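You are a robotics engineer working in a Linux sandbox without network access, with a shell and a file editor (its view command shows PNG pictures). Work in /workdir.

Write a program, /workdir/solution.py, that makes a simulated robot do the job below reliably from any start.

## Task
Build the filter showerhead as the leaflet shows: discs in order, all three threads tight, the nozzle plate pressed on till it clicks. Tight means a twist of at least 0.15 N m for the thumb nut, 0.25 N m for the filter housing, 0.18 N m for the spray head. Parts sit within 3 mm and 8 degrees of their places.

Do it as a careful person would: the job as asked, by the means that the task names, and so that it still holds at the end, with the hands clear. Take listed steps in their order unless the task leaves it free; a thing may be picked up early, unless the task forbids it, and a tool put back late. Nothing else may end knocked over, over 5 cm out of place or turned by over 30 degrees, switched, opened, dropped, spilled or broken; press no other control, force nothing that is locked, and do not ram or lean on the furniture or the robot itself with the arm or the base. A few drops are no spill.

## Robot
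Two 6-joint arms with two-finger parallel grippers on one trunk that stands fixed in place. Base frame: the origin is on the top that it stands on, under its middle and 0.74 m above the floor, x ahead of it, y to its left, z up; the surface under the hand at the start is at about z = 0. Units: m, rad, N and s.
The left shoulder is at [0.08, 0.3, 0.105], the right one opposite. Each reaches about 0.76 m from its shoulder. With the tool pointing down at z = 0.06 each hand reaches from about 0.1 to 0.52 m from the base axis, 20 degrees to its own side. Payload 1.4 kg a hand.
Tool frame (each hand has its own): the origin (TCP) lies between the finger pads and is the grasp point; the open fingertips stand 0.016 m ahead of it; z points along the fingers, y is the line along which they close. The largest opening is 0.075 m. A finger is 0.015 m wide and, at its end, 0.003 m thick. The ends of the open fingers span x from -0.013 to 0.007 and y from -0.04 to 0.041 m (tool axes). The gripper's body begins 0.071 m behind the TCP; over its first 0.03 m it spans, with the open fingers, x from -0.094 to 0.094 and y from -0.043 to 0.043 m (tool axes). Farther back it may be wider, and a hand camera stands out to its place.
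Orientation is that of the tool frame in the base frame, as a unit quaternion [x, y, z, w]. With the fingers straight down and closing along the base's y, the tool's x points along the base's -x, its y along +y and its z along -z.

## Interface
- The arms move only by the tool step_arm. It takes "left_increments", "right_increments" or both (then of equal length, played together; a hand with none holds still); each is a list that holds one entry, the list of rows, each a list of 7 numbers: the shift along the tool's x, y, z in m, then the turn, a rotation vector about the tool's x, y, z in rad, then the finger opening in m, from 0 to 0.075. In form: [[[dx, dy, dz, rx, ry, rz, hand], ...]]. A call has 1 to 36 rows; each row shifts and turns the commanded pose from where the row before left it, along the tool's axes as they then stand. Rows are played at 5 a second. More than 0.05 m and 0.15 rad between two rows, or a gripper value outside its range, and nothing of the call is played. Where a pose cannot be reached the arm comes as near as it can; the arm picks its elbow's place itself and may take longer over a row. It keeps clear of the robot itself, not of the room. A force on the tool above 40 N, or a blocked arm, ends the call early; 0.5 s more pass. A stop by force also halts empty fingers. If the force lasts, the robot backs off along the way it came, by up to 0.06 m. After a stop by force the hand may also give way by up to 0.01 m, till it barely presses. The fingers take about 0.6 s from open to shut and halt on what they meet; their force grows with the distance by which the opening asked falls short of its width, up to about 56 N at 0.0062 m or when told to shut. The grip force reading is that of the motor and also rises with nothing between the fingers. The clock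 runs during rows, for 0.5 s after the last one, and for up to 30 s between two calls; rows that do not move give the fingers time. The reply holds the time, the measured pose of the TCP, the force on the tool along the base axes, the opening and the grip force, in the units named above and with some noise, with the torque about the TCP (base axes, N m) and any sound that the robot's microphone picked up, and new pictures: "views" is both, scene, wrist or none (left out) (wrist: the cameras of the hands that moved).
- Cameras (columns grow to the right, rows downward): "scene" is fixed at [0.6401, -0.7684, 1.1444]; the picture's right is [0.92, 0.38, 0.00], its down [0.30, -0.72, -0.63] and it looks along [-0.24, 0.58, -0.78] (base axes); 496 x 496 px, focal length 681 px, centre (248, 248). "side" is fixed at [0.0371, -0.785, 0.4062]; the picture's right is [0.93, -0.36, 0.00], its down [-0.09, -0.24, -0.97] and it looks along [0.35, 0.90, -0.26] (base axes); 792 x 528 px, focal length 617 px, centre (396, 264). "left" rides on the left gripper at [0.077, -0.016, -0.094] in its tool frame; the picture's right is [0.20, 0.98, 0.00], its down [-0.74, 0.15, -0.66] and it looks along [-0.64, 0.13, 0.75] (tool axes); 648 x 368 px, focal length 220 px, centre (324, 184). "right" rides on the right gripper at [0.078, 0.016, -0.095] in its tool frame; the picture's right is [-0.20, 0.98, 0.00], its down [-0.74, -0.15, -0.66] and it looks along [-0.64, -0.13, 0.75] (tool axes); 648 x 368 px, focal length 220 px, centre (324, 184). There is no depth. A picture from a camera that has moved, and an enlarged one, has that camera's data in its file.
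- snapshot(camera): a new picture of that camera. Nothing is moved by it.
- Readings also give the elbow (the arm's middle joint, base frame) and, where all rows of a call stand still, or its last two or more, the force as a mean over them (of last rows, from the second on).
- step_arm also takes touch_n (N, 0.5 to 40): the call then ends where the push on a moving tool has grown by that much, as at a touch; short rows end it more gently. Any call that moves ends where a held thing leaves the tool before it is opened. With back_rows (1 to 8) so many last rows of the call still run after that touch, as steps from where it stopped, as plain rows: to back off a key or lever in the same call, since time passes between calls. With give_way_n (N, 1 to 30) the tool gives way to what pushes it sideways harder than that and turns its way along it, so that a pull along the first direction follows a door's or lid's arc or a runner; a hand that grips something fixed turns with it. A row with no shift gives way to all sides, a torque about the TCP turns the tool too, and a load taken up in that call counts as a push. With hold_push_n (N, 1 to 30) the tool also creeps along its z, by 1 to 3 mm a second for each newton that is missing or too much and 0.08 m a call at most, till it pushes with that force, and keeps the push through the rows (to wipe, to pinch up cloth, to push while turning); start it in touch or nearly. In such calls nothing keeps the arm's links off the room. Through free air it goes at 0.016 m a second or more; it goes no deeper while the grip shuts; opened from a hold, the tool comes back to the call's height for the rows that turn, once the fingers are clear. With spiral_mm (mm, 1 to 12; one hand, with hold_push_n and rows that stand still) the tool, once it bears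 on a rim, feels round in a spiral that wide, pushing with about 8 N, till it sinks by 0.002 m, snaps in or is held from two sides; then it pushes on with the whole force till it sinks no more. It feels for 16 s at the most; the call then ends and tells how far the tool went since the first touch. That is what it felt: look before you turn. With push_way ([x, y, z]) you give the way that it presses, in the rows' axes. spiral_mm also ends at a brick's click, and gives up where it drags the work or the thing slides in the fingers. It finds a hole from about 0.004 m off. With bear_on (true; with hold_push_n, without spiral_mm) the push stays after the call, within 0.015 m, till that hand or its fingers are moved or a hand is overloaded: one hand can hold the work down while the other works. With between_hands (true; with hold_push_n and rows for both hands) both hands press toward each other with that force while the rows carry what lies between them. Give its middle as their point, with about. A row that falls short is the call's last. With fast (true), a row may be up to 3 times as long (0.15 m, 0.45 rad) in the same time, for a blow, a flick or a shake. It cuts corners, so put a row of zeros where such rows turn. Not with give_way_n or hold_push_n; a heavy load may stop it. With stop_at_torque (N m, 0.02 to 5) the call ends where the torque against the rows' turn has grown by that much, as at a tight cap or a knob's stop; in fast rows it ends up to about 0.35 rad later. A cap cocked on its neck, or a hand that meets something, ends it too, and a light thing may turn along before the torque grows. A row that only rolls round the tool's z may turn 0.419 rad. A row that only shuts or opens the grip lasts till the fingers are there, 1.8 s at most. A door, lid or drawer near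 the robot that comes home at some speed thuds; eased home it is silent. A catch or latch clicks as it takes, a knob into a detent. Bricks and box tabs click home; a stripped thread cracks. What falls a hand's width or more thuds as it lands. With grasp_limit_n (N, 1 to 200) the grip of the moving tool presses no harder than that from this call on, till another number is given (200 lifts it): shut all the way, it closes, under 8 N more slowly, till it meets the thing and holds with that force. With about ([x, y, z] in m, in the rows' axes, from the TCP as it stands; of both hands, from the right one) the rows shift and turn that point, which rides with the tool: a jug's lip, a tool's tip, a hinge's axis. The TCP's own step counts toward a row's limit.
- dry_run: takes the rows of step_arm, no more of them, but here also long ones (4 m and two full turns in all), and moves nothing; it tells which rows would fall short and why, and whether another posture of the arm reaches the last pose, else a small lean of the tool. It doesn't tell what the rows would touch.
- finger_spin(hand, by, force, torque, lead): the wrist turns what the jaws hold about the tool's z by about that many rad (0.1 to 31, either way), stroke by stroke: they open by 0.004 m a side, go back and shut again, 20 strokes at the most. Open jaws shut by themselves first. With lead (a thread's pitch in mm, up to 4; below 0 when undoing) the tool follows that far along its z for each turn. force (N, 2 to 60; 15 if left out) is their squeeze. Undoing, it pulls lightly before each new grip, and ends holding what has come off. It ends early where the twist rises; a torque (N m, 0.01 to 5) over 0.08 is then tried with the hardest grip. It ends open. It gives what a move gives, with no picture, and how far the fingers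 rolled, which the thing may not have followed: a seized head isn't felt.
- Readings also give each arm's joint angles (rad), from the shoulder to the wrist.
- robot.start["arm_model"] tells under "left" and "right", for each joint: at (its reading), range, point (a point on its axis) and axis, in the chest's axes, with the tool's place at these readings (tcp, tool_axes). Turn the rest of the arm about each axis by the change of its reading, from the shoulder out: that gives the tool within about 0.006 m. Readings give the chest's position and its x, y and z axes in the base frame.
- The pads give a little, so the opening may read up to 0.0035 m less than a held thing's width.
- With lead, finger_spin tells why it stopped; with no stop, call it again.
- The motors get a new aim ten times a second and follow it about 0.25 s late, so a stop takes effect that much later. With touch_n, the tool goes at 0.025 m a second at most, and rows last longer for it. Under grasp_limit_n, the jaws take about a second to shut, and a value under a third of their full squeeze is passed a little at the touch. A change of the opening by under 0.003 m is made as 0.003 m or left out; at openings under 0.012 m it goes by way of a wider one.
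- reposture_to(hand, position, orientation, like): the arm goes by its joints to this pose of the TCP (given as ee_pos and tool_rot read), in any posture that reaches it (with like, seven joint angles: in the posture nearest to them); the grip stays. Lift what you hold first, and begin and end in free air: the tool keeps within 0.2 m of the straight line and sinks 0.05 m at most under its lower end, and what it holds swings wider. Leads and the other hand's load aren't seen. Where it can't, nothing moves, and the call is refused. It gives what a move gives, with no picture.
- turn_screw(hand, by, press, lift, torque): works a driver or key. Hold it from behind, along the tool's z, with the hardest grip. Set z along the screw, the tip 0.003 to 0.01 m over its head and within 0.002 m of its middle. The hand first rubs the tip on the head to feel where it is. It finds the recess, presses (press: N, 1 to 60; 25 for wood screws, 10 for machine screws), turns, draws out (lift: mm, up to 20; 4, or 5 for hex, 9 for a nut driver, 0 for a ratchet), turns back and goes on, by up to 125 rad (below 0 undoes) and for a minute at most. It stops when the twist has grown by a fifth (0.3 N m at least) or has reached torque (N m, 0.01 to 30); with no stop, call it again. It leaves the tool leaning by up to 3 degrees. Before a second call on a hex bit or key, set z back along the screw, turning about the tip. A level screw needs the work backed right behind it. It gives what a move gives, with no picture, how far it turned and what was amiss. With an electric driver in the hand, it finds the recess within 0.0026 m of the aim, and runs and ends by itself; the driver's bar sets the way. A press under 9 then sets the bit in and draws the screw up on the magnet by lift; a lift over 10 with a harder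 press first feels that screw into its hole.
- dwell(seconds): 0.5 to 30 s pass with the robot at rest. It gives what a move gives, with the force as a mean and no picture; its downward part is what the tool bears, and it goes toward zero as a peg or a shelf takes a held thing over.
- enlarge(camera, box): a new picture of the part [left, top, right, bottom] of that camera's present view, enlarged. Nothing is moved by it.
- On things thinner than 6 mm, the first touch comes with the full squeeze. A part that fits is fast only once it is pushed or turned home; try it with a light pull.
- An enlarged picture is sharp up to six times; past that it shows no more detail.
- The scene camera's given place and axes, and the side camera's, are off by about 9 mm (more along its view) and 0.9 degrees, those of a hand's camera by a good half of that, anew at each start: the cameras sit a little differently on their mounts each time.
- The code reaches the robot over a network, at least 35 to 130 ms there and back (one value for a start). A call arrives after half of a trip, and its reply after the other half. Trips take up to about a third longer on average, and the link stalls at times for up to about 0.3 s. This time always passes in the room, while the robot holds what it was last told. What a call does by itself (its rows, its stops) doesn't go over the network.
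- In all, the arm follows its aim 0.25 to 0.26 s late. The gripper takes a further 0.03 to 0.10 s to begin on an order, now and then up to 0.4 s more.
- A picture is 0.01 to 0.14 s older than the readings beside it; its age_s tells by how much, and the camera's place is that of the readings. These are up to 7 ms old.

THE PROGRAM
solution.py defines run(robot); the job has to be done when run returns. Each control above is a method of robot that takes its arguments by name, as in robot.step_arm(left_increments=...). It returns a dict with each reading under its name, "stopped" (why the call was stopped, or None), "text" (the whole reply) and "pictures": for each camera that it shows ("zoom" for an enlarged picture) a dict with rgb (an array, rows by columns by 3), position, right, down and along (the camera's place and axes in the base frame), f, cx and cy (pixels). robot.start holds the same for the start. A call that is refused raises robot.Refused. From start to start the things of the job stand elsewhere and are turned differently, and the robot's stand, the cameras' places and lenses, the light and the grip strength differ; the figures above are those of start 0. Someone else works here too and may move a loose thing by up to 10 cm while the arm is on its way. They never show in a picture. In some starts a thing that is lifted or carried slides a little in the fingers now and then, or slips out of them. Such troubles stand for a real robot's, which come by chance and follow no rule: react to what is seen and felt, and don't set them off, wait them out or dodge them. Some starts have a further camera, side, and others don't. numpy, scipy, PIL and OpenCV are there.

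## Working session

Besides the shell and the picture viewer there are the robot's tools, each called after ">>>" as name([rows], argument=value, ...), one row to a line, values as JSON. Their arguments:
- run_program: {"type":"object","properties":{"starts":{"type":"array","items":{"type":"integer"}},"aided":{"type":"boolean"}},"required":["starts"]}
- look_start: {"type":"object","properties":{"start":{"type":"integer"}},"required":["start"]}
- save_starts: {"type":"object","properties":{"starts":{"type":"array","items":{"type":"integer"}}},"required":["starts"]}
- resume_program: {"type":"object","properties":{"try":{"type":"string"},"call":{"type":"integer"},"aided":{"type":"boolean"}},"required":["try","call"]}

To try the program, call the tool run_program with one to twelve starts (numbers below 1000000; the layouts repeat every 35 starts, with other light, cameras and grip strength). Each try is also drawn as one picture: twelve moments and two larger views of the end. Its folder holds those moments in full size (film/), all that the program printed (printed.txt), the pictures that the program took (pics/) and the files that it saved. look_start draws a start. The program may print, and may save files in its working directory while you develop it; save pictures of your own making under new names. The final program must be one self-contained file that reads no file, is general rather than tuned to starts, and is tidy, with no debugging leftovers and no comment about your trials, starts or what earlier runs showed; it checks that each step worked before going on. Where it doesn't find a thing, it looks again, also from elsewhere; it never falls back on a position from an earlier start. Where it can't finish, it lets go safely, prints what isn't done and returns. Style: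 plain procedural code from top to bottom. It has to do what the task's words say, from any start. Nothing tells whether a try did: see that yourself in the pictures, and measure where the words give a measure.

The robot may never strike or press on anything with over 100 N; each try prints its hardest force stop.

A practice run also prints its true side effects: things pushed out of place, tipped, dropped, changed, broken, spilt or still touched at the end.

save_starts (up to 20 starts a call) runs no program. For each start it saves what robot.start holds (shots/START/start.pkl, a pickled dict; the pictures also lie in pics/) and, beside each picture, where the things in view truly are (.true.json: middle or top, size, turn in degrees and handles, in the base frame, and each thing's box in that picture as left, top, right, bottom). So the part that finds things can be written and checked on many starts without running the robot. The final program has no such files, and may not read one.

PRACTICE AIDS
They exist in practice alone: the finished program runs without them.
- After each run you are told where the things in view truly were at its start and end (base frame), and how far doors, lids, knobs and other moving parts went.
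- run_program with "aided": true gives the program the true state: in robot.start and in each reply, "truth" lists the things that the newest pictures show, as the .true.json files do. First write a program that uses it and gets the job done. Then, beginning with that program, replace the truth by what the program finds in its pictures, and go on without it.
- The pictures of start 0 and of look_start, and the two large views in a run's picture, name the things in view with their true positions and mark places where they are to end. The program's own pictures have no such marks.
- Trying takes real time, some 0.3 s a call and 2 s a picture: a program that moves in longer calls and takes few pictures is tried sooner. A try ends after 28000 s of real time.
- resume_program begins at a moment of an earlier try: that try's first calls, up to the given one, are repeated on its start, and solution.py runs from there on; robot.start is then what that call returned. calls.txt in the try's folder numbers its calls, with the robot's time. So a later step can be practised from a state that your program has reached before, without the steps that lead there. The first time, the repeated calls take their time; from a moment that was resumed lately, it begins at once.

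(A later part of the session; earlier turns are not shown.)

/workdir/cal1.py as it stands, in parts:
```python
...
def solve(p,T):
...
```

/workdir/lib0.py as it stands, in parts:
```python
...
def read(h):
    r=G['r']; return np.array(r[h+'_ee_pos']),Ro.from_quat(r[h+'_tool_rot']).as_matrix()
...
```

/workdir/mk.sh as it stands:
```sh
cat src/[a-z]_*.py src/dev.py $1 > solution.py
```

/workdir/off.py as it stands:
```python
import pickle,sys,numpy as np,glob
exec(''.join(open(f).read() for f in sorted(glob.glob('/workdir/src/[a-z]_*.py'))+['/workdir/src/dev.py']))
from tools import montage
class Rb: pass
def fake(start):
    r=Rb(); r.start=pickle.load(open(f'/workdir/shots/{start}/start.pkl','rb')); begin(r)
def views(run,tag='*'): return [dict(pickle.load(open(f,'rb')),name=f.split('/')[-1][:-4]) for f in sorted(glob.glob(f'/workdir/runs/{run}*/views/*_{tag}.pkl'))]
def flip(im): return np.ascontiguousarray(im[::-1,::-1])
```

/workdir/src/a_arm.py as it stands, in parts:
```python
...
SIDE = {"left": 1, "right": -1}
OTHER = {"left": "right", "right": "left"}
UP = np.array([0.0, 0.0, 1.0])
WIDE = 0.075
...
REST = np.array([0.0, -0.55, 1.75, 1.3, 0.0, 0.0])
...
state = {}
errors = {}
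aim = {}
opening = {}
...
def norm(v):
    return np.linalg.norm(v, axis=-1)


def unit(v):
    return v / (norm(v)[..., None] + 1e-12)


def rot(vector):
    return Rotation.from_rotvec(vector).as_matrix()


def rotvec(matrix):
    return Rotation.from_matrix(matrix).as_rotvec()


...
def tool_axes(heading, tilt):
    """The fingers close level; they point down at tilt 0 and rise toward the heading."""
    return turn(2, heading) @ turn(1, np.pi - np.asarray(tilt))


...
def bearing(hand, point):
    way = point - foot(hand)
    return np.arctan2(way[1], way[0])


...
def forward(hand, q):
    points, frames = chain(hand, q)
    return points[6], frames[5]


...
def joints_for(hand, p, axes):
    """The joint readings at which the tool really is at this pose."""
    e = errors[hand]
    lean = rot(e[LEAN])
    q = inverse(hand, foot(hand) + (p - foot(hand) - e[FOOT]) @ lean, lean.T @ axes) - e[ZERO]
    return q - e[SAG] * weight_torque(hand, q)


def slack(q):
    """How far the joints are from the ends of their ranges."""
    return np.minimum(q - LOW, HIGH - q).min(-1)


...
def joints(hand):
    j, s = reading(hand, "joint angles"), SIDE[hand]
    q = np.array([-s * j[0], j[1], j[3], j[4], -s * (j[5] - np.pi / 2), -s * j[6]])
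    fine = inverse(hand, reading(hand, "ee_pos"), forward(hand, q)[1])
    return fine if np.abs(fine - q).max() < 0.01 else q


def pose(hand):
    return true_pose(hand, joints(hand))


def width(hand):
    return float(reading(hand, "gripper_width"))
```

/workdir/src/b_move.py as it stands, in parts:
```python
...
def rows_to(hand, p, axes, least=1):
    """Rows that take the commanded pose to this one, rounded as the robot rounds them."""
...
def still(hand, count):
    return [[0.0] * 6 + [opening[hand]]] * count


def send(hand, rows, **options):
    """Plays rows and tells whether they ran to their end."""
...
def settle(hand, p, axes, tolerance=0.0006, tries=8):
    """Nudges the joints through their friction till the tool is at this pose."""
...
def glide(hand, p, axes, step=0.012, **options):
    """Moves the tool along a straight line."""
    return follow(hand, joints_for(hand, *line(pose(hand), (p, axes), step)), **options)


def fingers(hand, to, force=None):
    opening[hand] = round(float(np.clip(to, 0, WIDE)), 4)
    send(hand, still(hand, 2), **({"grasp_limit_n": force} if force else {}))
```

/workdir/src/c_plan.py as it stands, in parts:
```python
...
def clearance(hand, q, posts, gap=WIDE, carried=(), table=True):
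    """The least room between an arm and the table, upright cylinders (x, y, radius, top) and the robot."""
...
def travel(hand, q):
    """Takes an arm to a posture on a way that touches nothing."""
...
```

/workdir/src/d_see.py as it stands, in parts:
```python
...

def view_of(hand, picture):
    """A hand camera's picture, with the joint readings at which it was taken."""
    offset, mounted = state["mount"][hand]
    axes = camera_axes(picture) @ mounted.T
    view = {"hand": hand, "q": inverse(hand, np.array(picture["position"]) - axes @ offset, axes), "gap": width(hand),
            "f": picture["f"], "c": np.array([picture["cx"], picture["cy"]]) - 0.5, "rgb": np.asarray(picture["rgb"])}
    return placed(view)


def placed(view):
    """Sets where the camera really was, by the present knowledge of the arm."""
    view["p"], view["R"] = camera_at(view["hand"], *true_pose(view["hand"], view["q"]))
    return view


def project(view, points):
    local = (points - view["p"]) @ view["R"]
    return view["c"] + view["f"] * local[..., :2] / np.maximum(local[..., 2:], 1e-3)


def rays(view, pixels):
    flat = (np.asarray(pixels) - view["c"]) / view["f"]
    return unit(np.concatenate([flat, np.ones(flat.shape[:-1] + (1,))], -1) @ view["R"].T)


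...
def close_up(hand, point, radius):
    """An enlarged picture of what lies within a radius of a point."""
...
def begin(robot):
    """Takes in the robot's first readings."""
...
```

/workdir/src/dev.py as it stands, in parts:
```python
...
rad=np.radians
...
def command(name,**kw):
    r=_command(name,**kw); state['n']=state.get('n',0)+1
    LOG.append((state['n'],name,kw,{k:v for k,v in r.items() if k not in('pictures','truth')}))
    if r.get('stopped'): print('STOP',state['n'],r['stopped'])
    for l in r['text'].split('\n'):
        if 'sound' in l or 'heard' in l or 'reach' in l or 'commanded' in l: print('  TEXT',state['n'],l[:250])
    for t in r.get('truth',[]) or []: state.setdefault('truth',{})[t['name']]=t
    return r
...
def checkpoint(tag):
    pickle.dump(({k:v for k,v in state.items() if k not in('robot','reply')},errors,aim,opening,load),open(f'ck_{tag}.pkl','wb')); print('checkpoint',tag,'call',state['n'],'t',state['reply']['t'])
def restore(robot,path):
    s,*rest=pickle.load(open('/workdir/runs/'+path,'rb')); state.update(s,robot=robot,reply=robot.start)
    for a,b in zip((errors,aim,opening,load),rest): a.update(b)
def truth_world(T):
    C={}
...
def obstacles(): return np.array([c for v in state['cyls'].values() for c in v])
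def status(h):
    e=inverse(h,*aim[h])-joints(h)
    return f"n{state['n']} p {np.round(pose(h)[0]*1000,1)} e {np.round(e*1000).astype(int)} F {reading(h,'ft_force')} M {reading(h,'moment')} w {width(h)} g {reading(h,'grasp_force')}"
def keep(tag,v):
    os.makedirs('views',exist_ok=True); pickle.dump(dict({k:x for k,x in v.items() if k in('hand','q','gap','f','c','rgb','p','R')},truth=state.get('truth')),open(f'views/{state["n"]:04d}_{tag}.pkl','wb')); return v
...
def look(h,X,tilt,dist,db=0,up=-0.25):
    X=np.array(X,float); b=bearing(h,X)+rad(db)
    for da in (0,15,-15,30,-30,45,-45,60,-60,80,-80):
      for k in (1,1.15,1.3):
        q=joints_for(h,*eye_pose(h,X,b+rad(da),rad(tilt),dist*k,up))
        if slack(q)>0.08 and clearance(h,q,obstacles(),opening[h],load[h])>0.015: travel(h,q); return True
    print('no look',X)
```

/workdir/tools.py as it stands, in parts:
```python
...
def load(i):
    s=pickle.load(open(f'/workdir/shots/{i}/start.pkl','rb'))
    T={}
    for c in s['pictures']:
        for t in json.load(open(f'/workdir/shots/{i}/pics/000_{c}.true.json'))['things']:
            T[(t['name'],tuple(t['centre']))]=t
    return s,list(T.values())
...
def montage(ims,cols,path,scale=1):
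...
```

```bash
cd /workdir && python3 - <<'E'
s=open('src/d_see.py').read()
a=s.index('def view_of'); b=s.index('def placed')
s=s[:a]+'''def view_of(hand, picture):
    """A hand camera's picture, with the joint readings at which it was taken."""
    return placed({"hand": hand, "q": joints(hand), "gap": width(hand), "rgb": np.asarray(picture["rgb"]),
                   "f": picture["f"], "c": np.array([picture["cx"], picture["cy"]]) - 0.5})


'''+s[b:]
open('src/d_see.py','w').write(s)
E
cat > src/e_match.py <<'E'


# ---------------------------------------------------------------- matching outlines of round things

def frame(axis):
    """Axes whose z is the given one."""
    x = unit(np.cross([0, 1, 0] if abs(axis[1]) < 0.9 else [1, 0, 0], axis))
    return np.array([x, np.cross(axis, x), axis]).T


def hidden(shape, points, eye):
    """Which points the round body with this profile (radius, height) hides from the eye."""
    a, b = shape[:-1], shape[1:]
    way, far = unit(eye - points), norm(eye - points)[:, None]
    x, y, z, dx, dy, dz = (column[:, None] for column in (*points.T, *way.T))
    flat = np.abs(b[:, 1] - a[:, 1]) < 1e-6
    with np.errstate(all="ignore"):
        t = (a[flat, 1] - z) / dz
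        r = np.hypot(x + t * dx, y + t * dy)
        covered = ((t > 0.0007) & (t < far) & ((r - a[flat, 0]) * (r - b[flat, 0]) < 0)).any(1)
        a, b = a[~flat], b[~flat]
        slope = (b[:, 0] - a[:, 0]) / (b[:, 1] - a[:, 1])
        r, dr = a[:, 0] - 2e-5 + slope * (z - a[:, 1]), slope * dz
        square, linear = dx * dx + dy * dy - dr * dr, x * dx + y * dy - r * dr
        root = np.sqrt(linear * linear - square * (x * x + y * y - r * r))
        for t in ((root - linear) / square, (-root - linear) / square):
            covered |= ((t > 0.0007) & (t < far) & ((z + t * dz - a[:, 1]) * (z + t * dz - b[:, 1]) < 0)).any(1)
    return covered


def outline(shape, eye, gap):
    """Points on the visible rims and flanks of a round body, and the way the line runs at each."""
    points, ways = [], []
    for r, z, sharp in shape:
        if sharp:
            angle = np.linspace(0, 2 * np.pi, max(16, int(2 * np.pi * r / gap)), endpoint=False)
            points.append(np.c_[r * np.cos(angle), r * np.sin(angle), 0 * angle + z])
            ways.append(np.c_[-np.sin(angle), np.cos(angle), 0 * angle])
    for (r0, z0, _), (r1, z1, _) in zip(shape, shape[1:]):
        cosine = (r0 + (r1 - r0) * (eye[2] - z0) / (z1 - z0)) / norm(eye[:2]) if z1 - z0 > 0.0012 else 1
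        if abs(cosine) < 1:
            count = max(2, int((z1 - z0) / gap))
            for angle in np.arctan2(eye[1], eye[0]) + np.array([1, -1]) * np.arccos(cosine):
                a, b = (np.array([r * np.cos(angle), r * np.sin(angle), z]) for r, z in ((r0, z0), (r1, z1)))
                points.append(a + (np.arange(count)[:, None] + 0.5) / count * (b - a))
                ways.append(np.tile(unit(b - a), (count, 1)))
    points, ways = np.vstack(points), np.vstack(ways)
    seen = ~hidden(shape, points, eye)
    return points[seen], ways[seen]


def inside(view, pixels, border=3):
    return ((pixels > border) & (pixels < np.array(view["rgb"].shape[1::-1]) - 1 - border)).all(-1)


def contour(view, shape, p, axis):
    """The outline of a round body at a pose: its points from p, and their normals in the picture."""
    axes = frame(axis)
    eye = (view["p"] - p) @ axes
    points, ways = outline(shape, eye, max(2.5 * norm(eye) / view["f"], 0.0006))
    points, ways = points @ axes.T, ways @ axes.T
    pixels = project(view, p + points)
    along = unit(project(view, p + points + 1e-4 * ways) - pixels)
    seen = inside(view, pixels)
    return points[seen], np.c_[along[:, 1], -along[:, 0]][seen]


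def sample(image, pixels, how=cv2.INTER_LINEAR):
    grid = pixels.reshape(-1, pixels.shape[-2], 2).astype(np.float32)
    values = cv2.remap(image, grid, None, how, borderMode=cv2.BORDER_REPLICATE)
    return values.reshape(pixels.shape[:-1] + image.shape[2:])


def soft(view):
    if "soft" not in view:
        view["soft"] = cv2.GaussianBlur(np.sqrt(view["rgb"].astype(np.float32) / 255), (0, 0), 0.7)
    return view["soft"]


def edges(view, pixels, normals, reach):
    """The clearest edge near each pixel along its normal, and how much to trust it."""
    steps = np.arange(-reach - 1, reach + 1.01, 0.5)
    across = pixels[:, None] + steps[:, None] * normals[:, None]
    along = np.c_[-normals[:, 1], normals[:, 0]][:, None]
    strip = sum(sample(soft(view), across + k * along, cv2.INTER_CUBIC) for k in (-1.5, 0, 1.5)) / 3
    slope = norm(np.gradient(strip, 0.5, axis=1))
    peaks = (slope[:, 1:-1] >= slope[:, :-2]) & (slope[:, 1:-1] > slope[:, 2:])
    best = (peaks * np.sqrt(slope[:, 1:-1]) * np.exp(-0.5 * (steps[1:-1] / reach) ** 2)).argmax(1) + 1
    a, b, c = (slope[np.arange(len(pixels)), best + k] for k in (-1, 0, 1))
    offset = np.where(peaks.any(1), steps[best] + 0.25 * (a - c) / np.minimum(a - 2 * b + c, -1e-9), 0)
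    return pixels + offset[:, None] * normals, peaks.any(1) * np.clip(b / 0.03, 0, 1)
E
cat >> off.py <<'E'
def draw(v,X,col=(255,0,0),im=None,k=1):
    if im is None: im=cv2.resize(v['rgb'],None,fx=k,fy=k,interpolation=cv2.INTER_CUBIC)
    for u in (project(v,X)+0.5)*k-0.5:
        if abs(u).max()<5000: cv2.circle(im,tuple(np.round(u*16).astype(int)),8,col,-1,cv2.LINE_AA,4)
    return im
def gridpic(v,o,ax,r,z0,z1,s=0.0001,every=0.005):
    ax=np.array(ax,float); u=unit(np.cross(ax,v['p']-o))
    a,z=np.meshgrid(np.arange(-r,r,s),np.arange(z1,z0,-s)); m=project(v,o+a[...,None]*u+z[...,None]*ax).astype(np.float32)
    im=cv2.remap(v['rgb'],m,None,2)
    for k in range(int(np.ceil(z0/every)),int(z1/every)+1):
        i=min(im.shape[0]-1,int(round((z1-k*every)/s))); im[i,::5]=(255,0,0); cv2.putText(im,str(round(k*every*1000)),(0,i),0,0.4,(255,255,0))
    for k in range(-int(r/every),int(r/every)+1): im[::5,min(im.shape[1]-1,int(round((r+k*every)/s)))]=(255,0,0)
    return im
def bundle(V,shapefn,d0,p0,ax0=UP,sp=(0.01,0.01,1e-5),sa=1e-5,sd=0.002,reaches=(12,8,5,3,2,1.5,1.5),group=None,sv=(0.001,0.003)):
    """dims d (mm), pose, per-view perturbation"""
    d0=np.array(d0,float); n=len(d0); group=group or list(range(len(V))); G=max(group)+1
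    sig=np.r_[np.ones(n)*sd*1000,sp,[sa]*3,np.tile([sv[0]]*3+[sv[1]]*3,G)]; x=np.zeros(len(sig))
    def un(x):
        y=x*sig; W=[dict(v,p=v['p']+y[n+6+6*g:n+9+6*g],R=rot(y[n+9+6*g:n+12+6*g])@v['R']) for v,g in zip(V,group)]
        return d0+y[:n],np.array(p0)+y[n:n+3],rot(y[n+3:n+6]),W
    def sh(d): return np.array(shapefn(*d),float)*[0.001,0.001,1]
    for v in V: soft(v)
    for w in reaches:
        d,p,A,W=un(x); S=sh(d); M=[]
        for v in W:
            ax=A@ax0; P,nr=contour(v,S,p,ax); E,wt=edges(v,project(v,p+P),nr,w)
            z=P@ax; rad_=P-z[:,None]*ax; r=norm(rad_); rz=np.c_[r,z]
            a,b=S[:-1,:2],S[1:,:2]; t=np.clip(((rz[:,None]-a)*(b-a)).sum(-1)/(((b-a)**2).sum(-1)+1e-14),0,1); k=norm(a+t[...,None]*(b-a)-rz[:,None]).argmin(1)
            M.append((unit(rad_)@A,k,t[np.arange(len(k)),k],nr,E,wt))
        def f(x):
            d,p,A,W=un(x); S=sh(d); out=[]
            for v,(u,k,t,nr,E,wt) in zip(W,M):
                rz=S[k,:2]+t[:,None]*(S[k+1,:2]-S[k,:2]); X=p+(u*rz[:,:1]+rz[:,1:]*ax0)@A.T
                out.append(((project(v,X)-E)*nr).sum(1)*wt)
            return np.r_[np.concatenate(out),0.3*np.repeat(x,10)]
        r=least_squares(f,x,loss='cauchy',f_scale=max(0.6,w/4),max_nfev=15); x=r.x
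    d,p,A,W=un(x); print('dims',np.round(d,2),'p',np.round(p*1000,1),'ax',np.round(A@ax0,3),'res',np.median(abs(r.fun)).round(2))
    return d,p,A@ax0,W,[flip(draw(v,p+contour(v,sh(d),p,A@ax0)[0])) for v in W]
E
cat > a6.py <<'E'
from off import *
fake(0); V=views('014')
A=0;b=0
for i,uv in ((0,(338,118)),(6,(946-648,498-368))):
    d=rays(V[i],np.array([647,367])-uv); M=np.eye(3)-np.outer(d,d); A=A+M; b=b+M@V[i]['p']
X=np.linalg.solve(A,b); print(X)
fn=lambda rf,z0,z1,rb,z2,rc,z3,rr,z4,rt,z5:[(0,z0,0),(rf,z0,1),(rf,z1,1),(rb,z1,1),(rb,z2,1),(rc,z3,1),(rr,z3,1),(rr,z4,1),(rt,z4+.5,0),(rt,z5-1.1,0),(rt,z5,1),(0,z5,0)]
d,p,ax,W,ims=bundle(V,fn,[31,50,59,24.5,73,23,75,5,153,4,X[2]*1000],[X[0],X[1],0],group=[i//2 for i in range(12)],reaches=(20,14,10,8,5,3,2,1.5,1.5))
montage([ims[i] for i in (0,2,4,6,8,9)],2,'pics/m.png')
for v,w in zip(V[::2],W[::2]): print((w['p']-v['p'])*1000,rotvec(w['R']@v['R'].T)*1000)
E
python3 a6.py
```

```text
[ 0.4071 -0.05    0.1687]
dims [ 31.04  52.22  60.33  24.31  73.18  24.35  73.2    4.94 154.18   4.02 168.18] p [409.6 -49.4   0. ] ax [0. 0. 1.] res 0.25
[ 0.4438  1.6442 -0.9271] [ 0.607  -3.3547  1.8713]
[ 0.0274 -0.4373  1.5621] [ 7.7332  4.2164 -0.797 ]
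[-1.8261  0.6479 -0.7429] [ 0.4778 -2.9966 -1.0529]
[ 0.3114 -0.711  -0.7749] [ 4.4147 -7.0172 -1.0707]
[-0.1782 -0.4928  1.0136] [-1.1389  7.3789 -0.5939]
[ 0.4102 -0.0603 -0.2239] [ 2.2086 -4.3239 -0.6077]
```

View /workdir/pics/m.png

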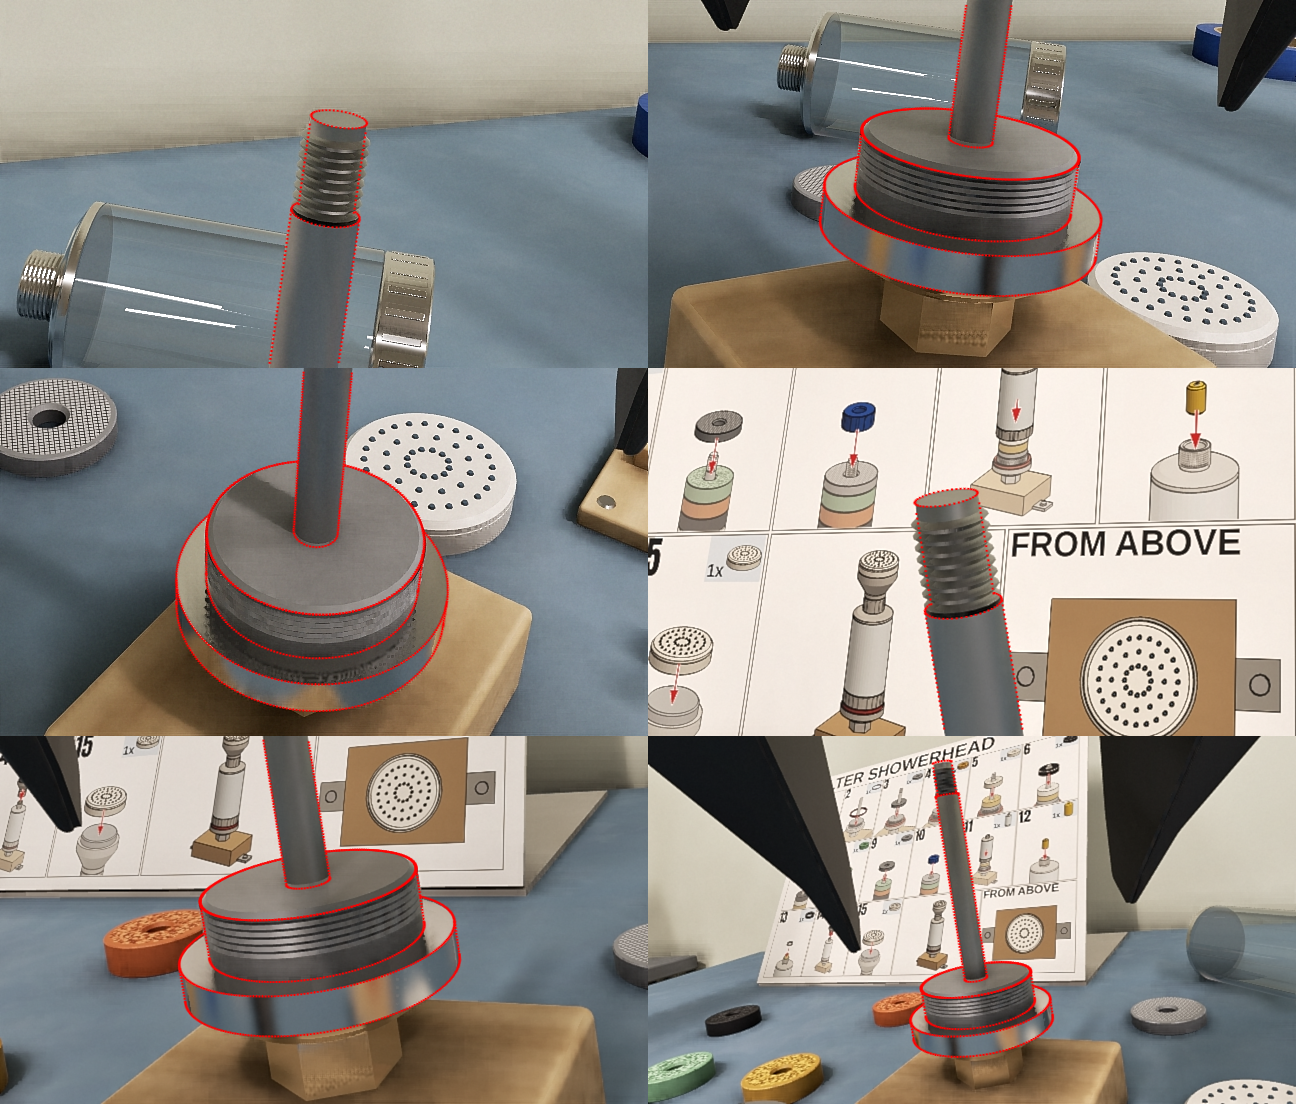

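```bash
cd /workdir
cat > x0.py <<'E'
ST=np.array([0.4097,-0.0497,0]); CORNER=np.array([0.007,0,0.016])
def tr(name):
    r=command('step_arm',left_increments=[still('left',1)],views='both'); return [t for t in r['truth'] if t['name']==name]
def show(name,h=None):
    for t in tr(name):
        s=f"{name} {np.round((np.array(t['centre'])-ST)*1000).astype(int)} tilt {t['tilt']} yaw {t['yaw']} size {t['size']}"
        if h: p,R=pose(h); s+=f" inhand {np.round((t['centre']-p)@R*1000,1)}"
        print(s)
def xpick(h,key,c,dia,zc,tilt,force,lead=0.001,heads=None):
    state['cyls'].pop(key,None); posts=obstacles(); best=None; gap=min(WIDE,dia+0.018)
    for da in (range(-90,91,10) if heads is None else heads):
        R=tool_axes(bearing(h,np.array(c))+rad(da) if heads is None else da,tilt); p=np.array([c[0],c[1],zc])-R@CORNER+lead*unit(R[:,2]*[1,1,0])
        Q=joints_for(h,p+np.array([[0,0,0],[0,0,0.03],[0,0,0.07]]),np.array([R]*3))
        sc=min(slack(Q).min()/0.3,clearance(h,Q,posts,gap,table=False).min()/0.02,1)-abs(da)/1000
        if best is None or sc>best[0]: best=sc,p,R,Q
    sc,p,R,Q=best; print('pick',key,round(sc,2)); opening[h]=gap
    travel(h,Q[2]); keep('pre_'+key,close_up(h,np.array(c),dia*0.8)); glide(h,p+[0,0,0.012],R); settle(h,p+[0,0,0.012],R,0.001); glide(h,p,R,step=0.004); settle(h,p,R,0.0008,4)
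    fingers(h,0,force); send(h,still(h,3)); print(' grip',status(h)); p,R=pose(h)
    off=(np.array(c)-p)@R; off[1]=0; state['held']=off,R[2].copy()
    glide(h,p+[0,0,0.07],R); load[h]=([(*off,dia/2)],)
def over(h,z,heading,tilt):
    R=tool_axes(heading,tilt); return ST+[0,0,z]-R@state['held'][0],R
def observe(h,z,tag,r=0.035,tilt=45):
    o=OTHER[h]; X=ST+[0,0,z]; look(o,X,tilt,0.2,0,up=0.1); keep(tag+'_own',close_up(h,X,r)); keep(tag+'_obs',close_up(o,X,r))
def release(h,dia):
    fingers(h,min(WIDE,dia+0.016)); load[h]=(); p,R=pose(h); glide(h,p-0.06*unit(R[:,2]*[1,1,0])+[0,0,0.02],R)
E
cat > e8.py <<'E'
def run(robot):
    begin(robot); restore(robot,'014_start0/ck_a.pkl'); T={t['name']:t for t in pickle.load(open('/workdir/T0.pkl','rb'))}
    h='right'; tilt=rad(50); xpick(h,'housing seal',T['housing seal']['centre'],0.059,0.0155,tilt,4); show('housing seal',h)
    al=bearing(h,ST); p,R=over(h,0.18,al,tilt); travel(h,joints_for(h,p,R)); settle(h,p,R); observe(h,0.175,'seal'); show('housing seal',h)
    p,R=over(h,0.084,al,tilt); glide(h,p,R,step=0.008); settle(h,p,R); print(status(h)); observe(h,0.075,'seal2',0.04); show('housing seal',h)
    p,R=over(h,0.065,al,tilt); glide(h,p,R,step=0.002); print(status(h)); observe(h,0.07,'seal3',0.04); show('housing seal',h)
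    release(h,0.059); show('housing seal'); travel(h,REST); travel('left',REST); checkpoint('seal')
    h='left'; tilt=rad(42); xpick(h,'mesh screen2',[0.247,0.054,0.004],0.046,0.001,tilt,15); show('mesh screen',h)
    al=bearing(h,ST); p,R=over(h,0.18,al,tilt); travel(h,joints_for(h,p,R)); settle(h,p,R); observe(h,0.175,'mesh'); show('mesh screen',h)
    for z in (0.17,0.16,0.15,0.12,0.09,0.078):
        p,R=over(h,z,al,tilt); glide(h,p,R,step=0.003); print(z,status(h))
    observe(h,0.08,'mesh2',0.04); release(h,0.046); show('mesh screen'); checkpoint('mesh')
E
python3 -c "
from tools import *
import pickle
pickle.dump(load(0)[1],open('T0.pkl','wb'))
from off import *
print(pickle.load(open('runs/014_start0/ck_a.pkl','rb'))[0]['cyls'].keys(), pickle.load(open('runs/014_start0/ck_a.pkl','rb'))[0]['cyls']['mesh screen2'])"; sh mk.sh "x0.py e8.py"
```

```text
dict_keys(['housing seal', 'mesh screen', 'copper filter disc', 'calcium filter disc', 'carbon filter disc', 'clay filter disc', 'zeolite filter disc', 'mesh screen2', 'flow limiter', 'rubber washer', 'thumb nut', 'filter housing', 'spray head', 'nozzle plate', 'leaflet', 'stand']) [(0.247, 0.054, 0.023, 0.008)]
```

>>> resume_program(try="014_start0", call=25, aided=true)

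```text
start 0: the program crashed; ended at 40 s after 0 calls; force stops 0; side effects: none; picture: runs/015_start0/film.png
truly, at the start (base frame, m): housing seal middle [0.332, -0.222, 0.019], turned -85.0 degrees; mesh screen middle [0.548, -0.107, 0.004], turned 136.0 degrees; copper filter disc middle [0.422, 0.104, 0.007], turned -140.0 degrees; calcium filter disc middle [0.309, 0.22, 0.007], turned 124.0 degrees; carbon filter disc middle [0.504, 0.269, 0.007], turned 155.0 degrees; clay filter disc middle [0.542, 0.103, 0.007], turned 165.0 degrees; zeolite filter disc middle [0.411, 0.199, 0.007], turned 30.0 degrees; mesh screen middle [0.247, 0.054, 0.004], turned -2.0 degrees; flow limiter middle [0.33, -0.131, 0.01], turned 85.0 degrees; rubber washer middle [0.34, -0.28, 0.02], turned -90.0 degrees; thumb nut middle [0.33, 0.102, 0.007], turned -65.0 degrees; filter housing middle [0.605, -0.172, 0.029], turned 79.0 degrees; spray head middle [0.299, -0.025, 0.031], turned 76.0 degrees; nozzle plate middle [0.427, -0.155, 0.007], turned -76.0 degrees; leaflet middle [0.715, 0.176, 0.133], turned -90.0 degrees
truly, at the end (base frame, m): housing seal middle [0.332, -0.222, 0.019], turned -85.0 degrees; mesh screen middle [0.548, -0.107, 0.004], turned 136.0 degrees; copper filter disc middle [0.422, 0.104, 0.007], turned -140.0 degrees; calcium filter disc middle [0.309, 0.22, 0.007], turned 124.0 degrees; carbon filter disc middle [0.504, 0.269, 0.007], turned 155.0 degrees; clay filter disc middle [0.542, 0.103, 0.007], turned 165.0 degrees; zeolite filter disc middle [0.411, 0.199, 0.007], turned 30.0 degrees; mesh screen middle [0.247, 0.054, 0.004], turned -2.0 degrees; flow limiter middle [0.33, -0.131, 0.01], turned 85.0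 degrees; rubber washer middle [0.34, -0.28, 0.02], turned -90.0 degrees; thumb nut middle [0.33, 0.102, 0.007], turned -65.0 degrees; filter housing middle [0.605, -0.172, 0.029], turned 79.0 degrees; spray head middle [0.299, -0.025, 0.031], turned 76.0 degrees; nozzle plate middle [0.427, -0.155, 0.007], turned -76.0 degrees
Traceback (most recent call last):
  File "solution.py", line 580, in run
    begin(robot); restore(robot,'014_start0/ck_a.pkl'); T={t['name']:t for t in pickle.load(open('/workdir/T0.pkl','rb'))}
    ~~~~~^^^^^^^
  File "solution.py", line 410, in begin
    picture = robot.start["pictures"][hand]
              ~~~~~~~~~~~~~~~~~~~~~~~^^^^^^
KeyError: 'left'
```

```bash
cd /workdir && python3 - <<'E'
s=open('src/dev.py').read()
s=s.replace("pickle.dump(({k:v for k,v in state.items() if k not in('robot','reply')},errors","state['reply']={k:v for k,v in state['reply'].items() if k!='pictures'}; pickle.dump(({k:v for k,v in state.items() if k not in('robot',)},errors")
s=s.replace("state.update(s,robot=robot,reply=robot.start)","state.update(s,robot=robot)")
s=s.replace("    for a,b in zip((errors,aim,opening,load),rest): a.update(b)","    for a,b in zip((errors,aim,opening,load),rest): a.update(b)\n    if 'reply' not in s: command('dwell',seconds=0.5)")
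open('src/dev.py','w').write(s)
E
sed -i 's/begin(robot); restore/restore/' e8.py; sh mk.sh "x0.py e8.py"
```

```text
(no output)
```

>>> resume_program(try="014_start0", call=25, aided=true)

```text
start 0: the program ran to its end; ended at 174 s after 90 calls; force stops 0; side effects: none; picture: runs/016_start0/film.png
truly, at the start (base frame, m): housing seal middle [0.332, -0.222, 0.019], turned -85.0 degrees; mesh screen middle [0.548, -0.107, 0.004], turned 136.0 degrees; copper filter disc middle [0.422, 0.104, 0.007], turned -140.0 degrees; calcium filter disc middle [0.309, 0.22, 0.007], turned 124.0 degrees; carbon filter disc middle [0.504, 0.269, 0.007], turned 155.0 degrees; clay filter disc middle [0.542, 0.103, 0.007], turned 165.0 degrees; zeolite filter disc middle [0.411, 0.199, 0.007], turned 30.0 degrees; mesh screen middle [0.247, 0.054, 0.004], turned -2.0 degrees; flow limiter middle [0.33, -0.131, 0.01], turned 85.0 degrees; rubber washer middle [0.34, -0.28, 0.02], turned -90.0 degrees; thumb nut middle [0.33, 0.102, 0.007], turned -65.0 degrees; filter housing middle [0.605, -0.172, 0.029], turned 79.0 degrees; spray head middle [0.299, -0.025, 0.031], turned 76.0 degrees; nozzle plate middle [0.427, -0.155, 0.007], turned -76.0 degrees; leaflet middle [0.715, 0.176, 0.133], turned -90.0 degrees
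truly, at the end (base frame, m): housing seal middle [0.33, -0.223, 0.018], turned -83.0 degrees; mesh screen middle [0.548, -0.107, 0.004], turned 136.0 degrees; copper filter disc middle [0.422, 0.104, 0.007], turned -140.0 degrees; calcium filter disc middle [0.309, 0.22, 0.007], turned 124.0 degrees; carbon filter disc middle [0.504, 0.269, 0.007], turned 155.0 degrees; clay filter disc middle [0.542, 0.103, 0.007], turned 165.0 degrees; zeolite filter disc middle [0.411, 0.199, 0.007], turned 30.0 degrees; mesh screen middle [0.41, -0.051, 0.078], turned 5.0 degrees; flow limiter middle [0.241, -0.112, 0.01], turned 90.0 degrees; rubber washer middle [0.34, -0.28, 0.02], turned -90.0 degrees; thumb nut middle [0.33, 0.102, 0.007], turned -65.0 degrees; filter housing middle [0.605, -0.172, 0.029], turned 79.0 degrees; spray head middle [0.299, -0.025, 0.031], turned 76.0 degrees; nozzle plate middle [0.427, -0.155, 0.007], turned -76.0 degrees; leaflet middle [0.715, 0.176, 0.133], turned -90.0 degrees
(right hand): the held thing left the tool; the commanded pose is now the measured one
  TEXT 38 stopped in row 4 (right hand): the held thing left the tool; the commanded pose is now the measured one
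housing seal [ -80 -173   18] tilt 16 yaw -83.0 size [0.059, 0.059, 0.005] inhand [35.1  2.6 35.2]
housing seal [ -80 -173   18] tilt 16 yaw -83.0 size [0.059, 0.059, 0.005] inhand [237.  -94.4  -9.5]
n59 p [440.1 -26.6 161.8] e [ 0 30 -3 45 -7 -2] F [-1.5 -2.5  2.7] M [-0.04  0.08 -0.03] w 0.0 g 0.4
housing seal [ -80 -173   18] tilt 16 yaw -83.0 size [0.059, 0.059, 0.005] inhand [ 209.6  -96.1 -134.9]
n65 p [436.9 -25.  157.1] e [  1  65  58 209  -5   1] F [ 0.1 -1.6 11.4] M [-0.29  0.34  0.  ] w 0.0 g 0.5
no look [ 0.4097 -0.0497  0.07  ]
housing seal [ -80 -173   18] tilt 16 yaw -83.0 size [0.059, 0.059, 0.005] inhand [ 205.   -99.8 -134.3]
housing seal [ -80 -173   18] tilt 16 yaw -83.0 size [0.059, 0.059, 0.005]
checkpoint seal call 73 t 114.7
pick mesh screen2 1.0
 grip n88 p [244.8  57.5  17.6] e [  8  10  17 -22  -3  -3] F [-0.1 -0.1  0.4] M [0.02 0.02 0.03] w 0.0449 g 11.6
mesh screen [138 -57   4] tilt 0 yaw 136.0 size [0.046, 0.046, 0.008] inhand [-178.5  145.2  271.5]
mesh screen [-164  104   74] tilt 0 yaw -3.0 size [0.046, 0.046, 0.008] inhand [ 5.8 -0.  12.8]
  TEXT 99 right hand out of reach, approached as far as the arm can: row 11 (row 11: the arm can't take that pose from this posture; short by 0.006 m and 0.017 rad)
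mesh screen [138 -57   4] tilt 0 yaw 136.0 size [0.046, 0.046, 0.008] inhand [ 19.7  57.6 236.3]
mesh screen [ -2   0 179] tilt 0 yaw 5.0 size [0.046, 0.046, 0.008] inhand [ 6.9 -1.2 13. ]
0.17 n104 p [406.6 -48.7 183.4] e [  7 -17  22 -15  -3  -3] F [0.8 0.6 0. ] M [0.03 0.02 0.  ] w 0.0451 g 11.7
0.16 n105 p [406.2 -48.5 170.9] e [  8 -18  16 -12   4   6] F [ 1.3 -0.3  0.8] M [-0.01  0.01  0.02] w 0.0451 g 12.2
0.15 n106 p [406.7 -48.2 162.6] e [  7 -17  19 -15   5  -1] F [ 1.  -0.7  0.6] M [ 0.02  0.02 -0.05] w 0.0449 g 11.4
0.12 n107 p [406.2 -48.2 133.2] e [  7 -15  20 -17   5  -3] F [ 0.1 -0.7 -0.4] M [ 0.04 -0.02  0.01] w 0.0449 g 11.3
0.09 n108 p [406.1 -48.2 106.3] e [ 8 14 11 -7  4 -2] F [0.5 1.3 0.5] M [0.01 0.01 0.01] w 0.0449 g 11.1
0.078 n109 p [405.9 -48.3  95.2] e [  8  11  20 -19   7   4] F [ 0.3  0.6 -0.4] M [ 0.03 -0.01  0.01] w 0.0449 g 11.5
mesh screen [138 -57   4] tilt 0 yaw 136.0 size [0.046, 0.046, 0.008]
mesh screen [ 0 -1 78] tilt 0 yaw 5.0 size [0.046, 0.046, 0.008]
checkpoint mesh call 115 t 173.7
```

```bash
cd /workdir && head -8 runs/016_start0/printed.txt | cut -c1-300; cat > a6.py <<'E'
from off import *
fake(0); V=views('016'); print([v['name'] for v in V])
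for v in V: print(v['name'],v['q'].round(2))
montage([flip(V[i]['rgb']) for i in (0,7,8,9,10,11)],2,'pics/m.png')
E
python3 a6.py
```

```text
pick housing seal 0.95
 grip n37 p [ 331.9 -229.    32.4] e [ 3 -3 -8  3  0 -1] F [ 0.9 -0.2 -0.2] M [-0.01  0.    0.  ] w 0.058 g 5.9
STOP 38 stopped in row 4 (right hand): the held thing left the tool; the commanded pose is now the measured one
  TEXT 38 stopped in row 4 (right hand): the held thing left the tool; the commanded pose is now the measured one
housing seal [ -80 -173   18] tilt 16 yaw -83.0 size [0.059, 0.059, 0.005] inhand [35.1  2.6 35.2]
housing seal [ -80 -173   18] tilt 16 yaw -83.0 size [0.059, 0.059, 0.005] inhand [237.  -94.4  -9.5]
n59 p [440.1 -26.6 161.8] e [ 0 30 -3 45 -7 -2] F [-1.5 -2.5  2.7] M [-0.04  0.08 -0.03] w 0.0 g 0.4
housing seal [ -80 -173   18] tilt 16 yaw -83.0 size [0.059, 0.059, 0.005] inhand [ 209.6  -96.1 -134.9]
['0028_pre_housing seal', '0048_seal_own', '0049_seal_obs', '0061_seal2_own', '0062_seal2_obs', '0066_seal3_own', '0067_seal3_obs', '0075_pre_mesh screen2', '0101_mesh_own', '0102_mesh_obs', '0111_mesh2_own', '0112_mesh2_obs']
0028_pre_housing seal [-0.11 -0.35  2.33  0.71 -0.84 -1.1 ]
0048_seal_own [ 0.65 -0.1   1.84  0.41 -0.01  0.02]
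0049_seal_obs [-0.63 -0.09  1.94  0.62  0.34  0.29]
0061_seal2_own [ 0.65 -0.09  2.19 -0.26 -0.    0.02]
0062_seal2_obs [-0.48  0.12  2.1   0.38  0.59  0.65]
0066_seal3_own [ 0.65 -0.09  2.2  -0.26 -0.    0.03]
0067_seal3_obs [-0.48  0.12  2.1   0.38  0.59  0.65]
0075_pre_mesh screen2 [-0.86 -0.31  2.37  0.41  0.09  0.04]
0101_mesh_own [-0.74  0.39  1.22  0.86  0.07  0.02]
0102_mesh_obs [ 0.77 -0.51  2.19  0.55  0.07  0.11]
0111_mesh2_own [-0.75  0.39  1.61  0.46  0.07  0.02]
0112_mesh2_obs [ 0.78 -0.49  2.56  0.15  0.08  0.12]
```

View /workdir/pics/m.png

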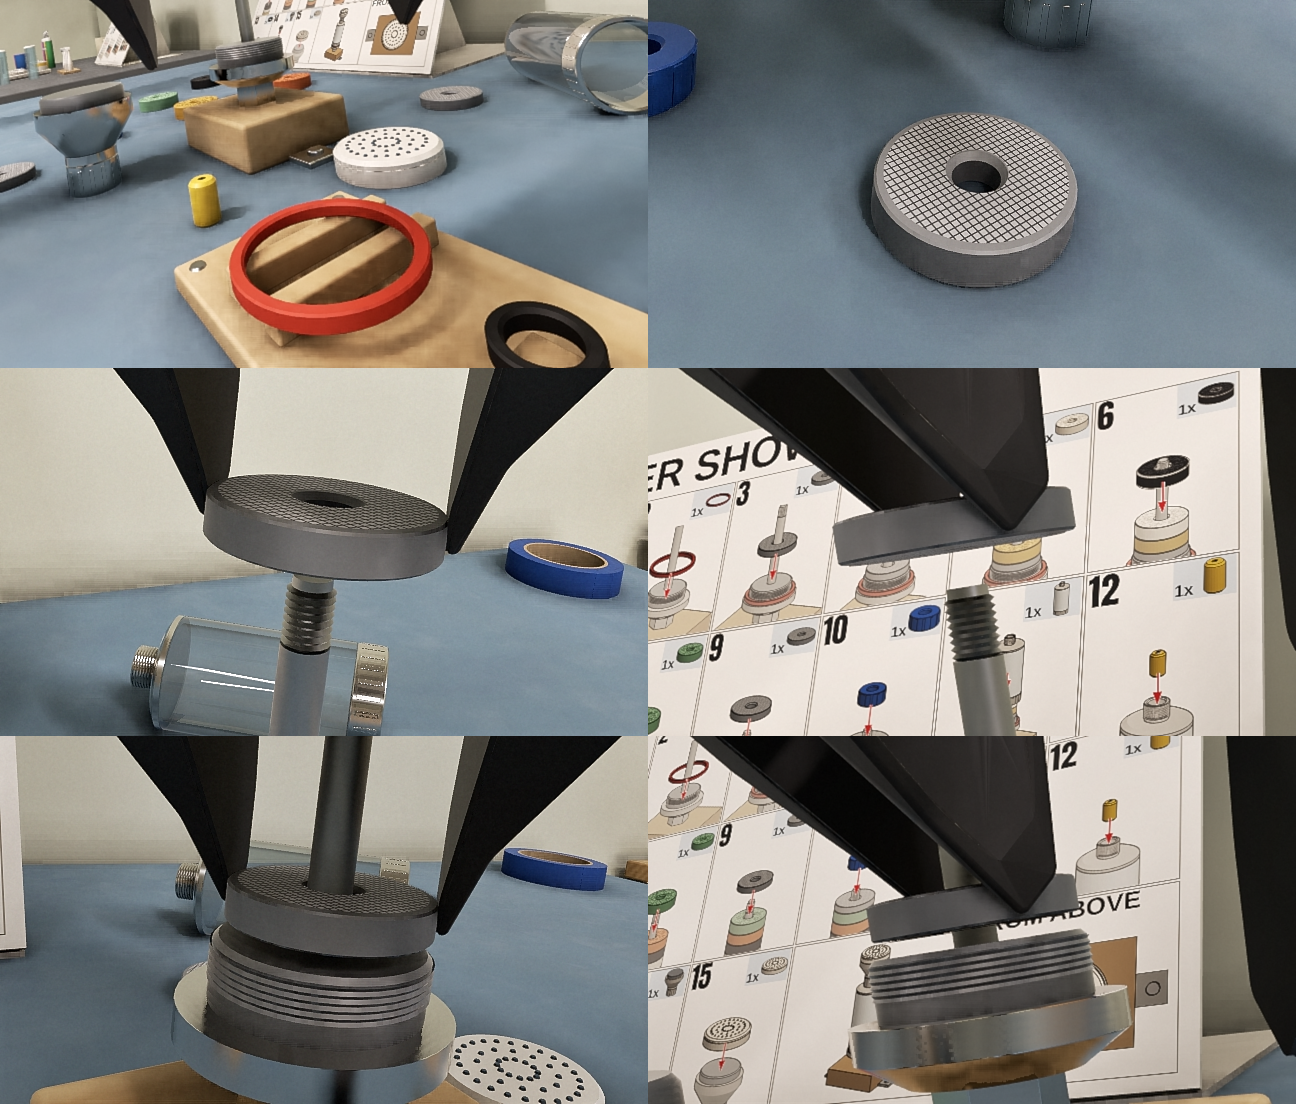

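```bash
cd /workdir && cat > e8.py <<'E'
def disc(h,key,name,c,th,zc,seat,force=15,dia=0.046):
    tilt=rad(42); xpick(h,key,c,dia,zc,tilt,force)
    al=bearing(h,ST); p,R=over(h,0.174+th/2,al,tilt); travel(h,joints_for(h,p,R)); settle(h,p,R); observe(h,0.175,key[:6]); show(name,h)
    if seat:
        p,R=over(h,seat+th/2-0.001,al,tilt); glide(h,p,R,step=0.004); print(status(h)); release(h,dia); show(name)
def run(robot):
    restore(robot,'014_start0/ck_a.pkl'); T={t['name']:t for t in pickle.load(open('/workdir/T0.pkl','rb'))}
    for h in SIDE:
      for q3 in (1.4,1.45,1.5,1.55,1.6):
        old=aim[h]; rows=rows_to(h,*forward(h,np.array([0,-0.3,1.3,q3,0,0]))); aim[h]=old
        print(h,q3,command('dry_run',**{h+'_increments':[rows]})['text'][:150])
    h='right'; tilt=rad(50); xpick(h,'housing seal',T['housing seal']['centre'],0.059,0.012,tilt,8); show('housing seal',h)
    al=bearing(h,ST); p,R=over(h,0.18,al,tilt); travel(h,joints_for(h,p,R)); settle(h,p,R); observe(h,0.175,'seal'); show('housing seal',h)
    if width(h)<0.04: return
    p,R=over(h,0.084,al,tilt); glide(h,p,R,step=0.008); settle(h,p,R); print(status(h)); observe(h,0.075,'seal2',0.04); show('housing seal',h)
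    p,R=over(h,0.068,al,tilt); glide(h,p,R,step=0.002); print(status(h)); observe(h,0.07,'seal3',0.04); show('housing seal',h)
    release(h,0.059); show('housing seal'); travel(h,REST); travel('left',REST); checkpoint('seal')
    disc('left','mesh screen2','mesh screen',[0.247,0.054,0.004],0.008,-0.0005,0.074); z=0.082
    for n in ('copper','calcium','carbon','clay','zeolite'):
        n+=' filter disc'; travel('right',REST); disc('left',n,n,T[n]['centre'],0.013,0.001,z); z+=0.013
    travel('left',REST); disc('right','mesh screen','mesh screen',[0.548,-0.107,0.004],0.008,-0.0005,z); travel('right',REST); checkpoint('discs')
    disc('left','thumb nut','thumb nut',T['thumb nut']['centre'],0.013,0.001,0,dia=0.028); checkpoint('nut')
E
sh mk.sh "x0.py e8.py"; sed -i 's/^    for l in r\[.text.\].split(.\\n.):/    for l in r["text"].split("\\n") if name!="dry_run" and not r.get("stopped") else []:/' src/dev.py; sh mk.sh "x0.py e8.py"
```

```text
(no output)
```

>>> resume_program(try="014_start0", call=25, aided=true)

```text
start 0: the program ran to its end; ended at 78 s after 33 calls; force stops 0; side effects: none; picture: runs/017_start0/film.png
truly, at the start (base frame, m): housing seal middle [0.332, -0.222, 0.019], turned -85.0 degrees; mesh screen middle [0.548, -0.107, 0.004], turned 136.0 degrees; copper filter disc middle [0.422, 0.104, 0.007], turned -140.0 degrees; calcium filter disc middle [0.309, 0.22, 0.007], turned 124.0 degrees; carbon filter disc middle [0.504, 0.269, 0.007], turned 155.0 degrees; clay filter disc middle [0.542, 0.103, 0.007], turned 165.0 degrees; zeolite filter disc middle [0.411, 0.199, 0.007], turned 30.0 degrees; mesh screen middle [0.247, 0.054, 0.004], turned -2.0 degrees; flow limiter middle [0.33, -0.131, 0.01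], turned 85.0 degrees; rubber washer middle [0.34, -0.28, 0.02], turned -90.0 degrees; thumb nut middle [0.33, 0.102, 0.007], turned -65.0 degrees; filter housing middle [0.605, -0.172, 0.029], turned 79.0 degrees; spray head middle [0.299, -0.025, 0.031], turned 76.0 degrees; nozzle plate middle [0.427, -0.155, 0.007], turned -76.0 degrees; leaflet middle [0.715, 0.176, 0.133], turned -90.0 degrees
truly, at the end (base frame, m): housing seal middle [0.322, -0.209, 0.015], turned -52.0 degrees; mesh screen middle [0.548, -0.107, 0.004], turned 136.0 degrees; copper filter disc middle [0.422, 0.104, 0.007], turned -140.0 degrees; calcium filter disc middle [0.309, 0.22, 0.007], turned 124.0 degrees; carbon filter disc middle [0.504, 0.269, 0.007], turned 155.0 degrees; clay filter disc middle [0.542, 0.103, 0.007], turned 165.0 degrees; zeolite filter disc middle [0.411, 0.199, 0.007], turned 30.0 degrees; mesh screen middle [0.247, 0.054, 0.004], turned -2.0 degrees; flow limiter middle [0.33, -0.131, 0.01], turned 85.0 degrees; rubber washer middle [0.34, -0.28, 0.02], turned -90.0 degrees; filter housing middle [0.605, -0.172, 0.029], turned 79.0 degrees; spray head middle [0.299, -0.025, 0.031], turned 76.0 degrees; nozzle plate middle [0.427, -0.155, 0.007], turned -76.0 degrees; leaflet middle [0.715, 0.176, 0.133], turned -90.0 degrees
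left 1.4 every row is in reach
left 1.45 every row is in reach
left 1.5 every row is in reach
left 1.55 left hand would fall short: row 2 (row 2: joint 4 at its end (1 is at the shoulder); short by 0.004 m and 0.0 rad; no clear posture reaches the last p
left 1.6 left hand would fall short: row 2 (row 2: joint 4 at its end (1 is at the shoulder); short by 0.011 m and 0.017 rad; no clear posture reaches the last
right 1.4 every row is in reach
right 1.45 every row is in reach
right 1.5 every row is in reach
right 1.55 right hand would fall short: row 2 (row 2: joint 4 at its end (1 is at the shoulder); short by 0.004 m and 0.0 rad; no clear posture reaches the last 
right 1.6 right hand would fall short: row 2 (row 2: joint 4 at its end (1 is at the shoulder); short by 0.012 m and 0.017 rad; no clear posture reaches the las
pick housing seal 0.94
 grip n50 p [ 330.6 -212.1   27.5] e [-6 -6  8 49 11 -5] F [-0.1  2.3  2.7] M [ 0.06 -0.09  0.17] w 0.0592 g 6.7
housing seal [ -88 -159   15] tilt 11 yaw -52.0 size [0.059, 0.059, 0.005] inhand [68.8 -3.8 47.4]
housing seal [ -88 -159   15] tilt 11 yaw -52.0 size [0.059, 0.059, 0.005] inhand [232.7 -78.4  -7.3]
```

```bash
cd /workdir && head -32 runs/017_start0/printed.txt | cut -c1-200
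```

```text
left 1.4 every row is in reach
left 1.45 every row is in reach
left 1.5 every row is in reach
left 1.55 left hand would fall short: row 2 (row 2: joint 4 at its end (1 is at the shoulder); short by 0.004 m and 0.0 rad; no clear posture reaches the last p
left 1.6 left hand would fall short: row 2 (row 2: joint 4 at its end (1 is at the shoulder); short by 0.011 m and 0.017 rad; no clear posture reaches the last
right 1.4 every row is in reach
right 1.45 every row is in reach
right 1.5 every row is in reach
right 1.55 right hand would fall short: row 2 (row 2: joint 4 at its end (1 is at the shoulder); short by 0.004 m and 0.0 rad; no clear posture reaches the last 
right 1.6 right hand would fall short: row 2 (row 2: joint 4 at its end (1 is at the shoulder); short by 0.012 m and 0.017 rad; no clear posture reaches the las
pick housing seal 0.94
 grip n50 p [ 330.6 -212.1   27.5] e [-6 -6  8 49 11 -5] F [-0.1  2.3  2.7] M [ 0.06 -0.09  0.17] w 0.0592 g 6.7
housing seal [ -88 -159   15] tilt 11 yaw -52.0 size [0.059, 0.059, 0.005] inhand [68.8 -3.8 47.4]
housing seal [ -88 -159   15] tilt 11 yaw -52.0 size [0.059, 0.059, 0.005] inhand [232.7 -78.4  -7.3]
```

```bash
cd /workdir && cat > a6.py <<'E'
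from off import *
fake(0); V=views('017')+views('016')[:1]
ims=[]
def top(v,c,z,r=0.07,s=0.0003):
    x,y=np.meshgrid(np.arange(-r,r,s),np.arange(r,-r,-s)); m=project(v,np.stack([x+c[0],y+c[1],0*x+z],-1)).astype(np.float32); im=cv2.remap(v['rgb'],m,None,2)
    k=int(0.01/s+.5); 
    for j in np.arange(-r,r,0.01): im[int((j+r)/s+.5),::4]=(255,255,255); im[::4,int((j+r)/s+.5)]=(255,255,255)
    return im
montage([flip(V[0]['rgb']),flip(V[-1]['rgb']),top(V[0],(0.332,-0.222),0.017),top(V[-1],(0.332,-0.222),0.017)],2,'pics/m.png')
E
python3 a6.py
```

```text
Traceback (most recent call last):
  File "/workdir/a6.py", line 9, in <module>
    montage([flip(V[0]['rgb']),flip(V[-1]['rgb']),top(V[0],(0.332,-0.222),0.017),top(V[-1],(0.332,-0.222),0.017)],2,'pics/m.png')
                                                  ~~~^^^^^^^^^^^^^^^^^^^^^^^^^^^
  File "/workdir/a6.py", line 7, in top
    for j in np.arange(-r,r,0.01): im[int((j+r)/s+.5),::4]=(255,255,255); im[::4,int((j+r)/s+.5)]=(255,255,255)
                                   ~~^^^^^^^^^^^^^^^^^^^^^
IndexError: index 467 is out of bounds for axis 0 with size 467
```

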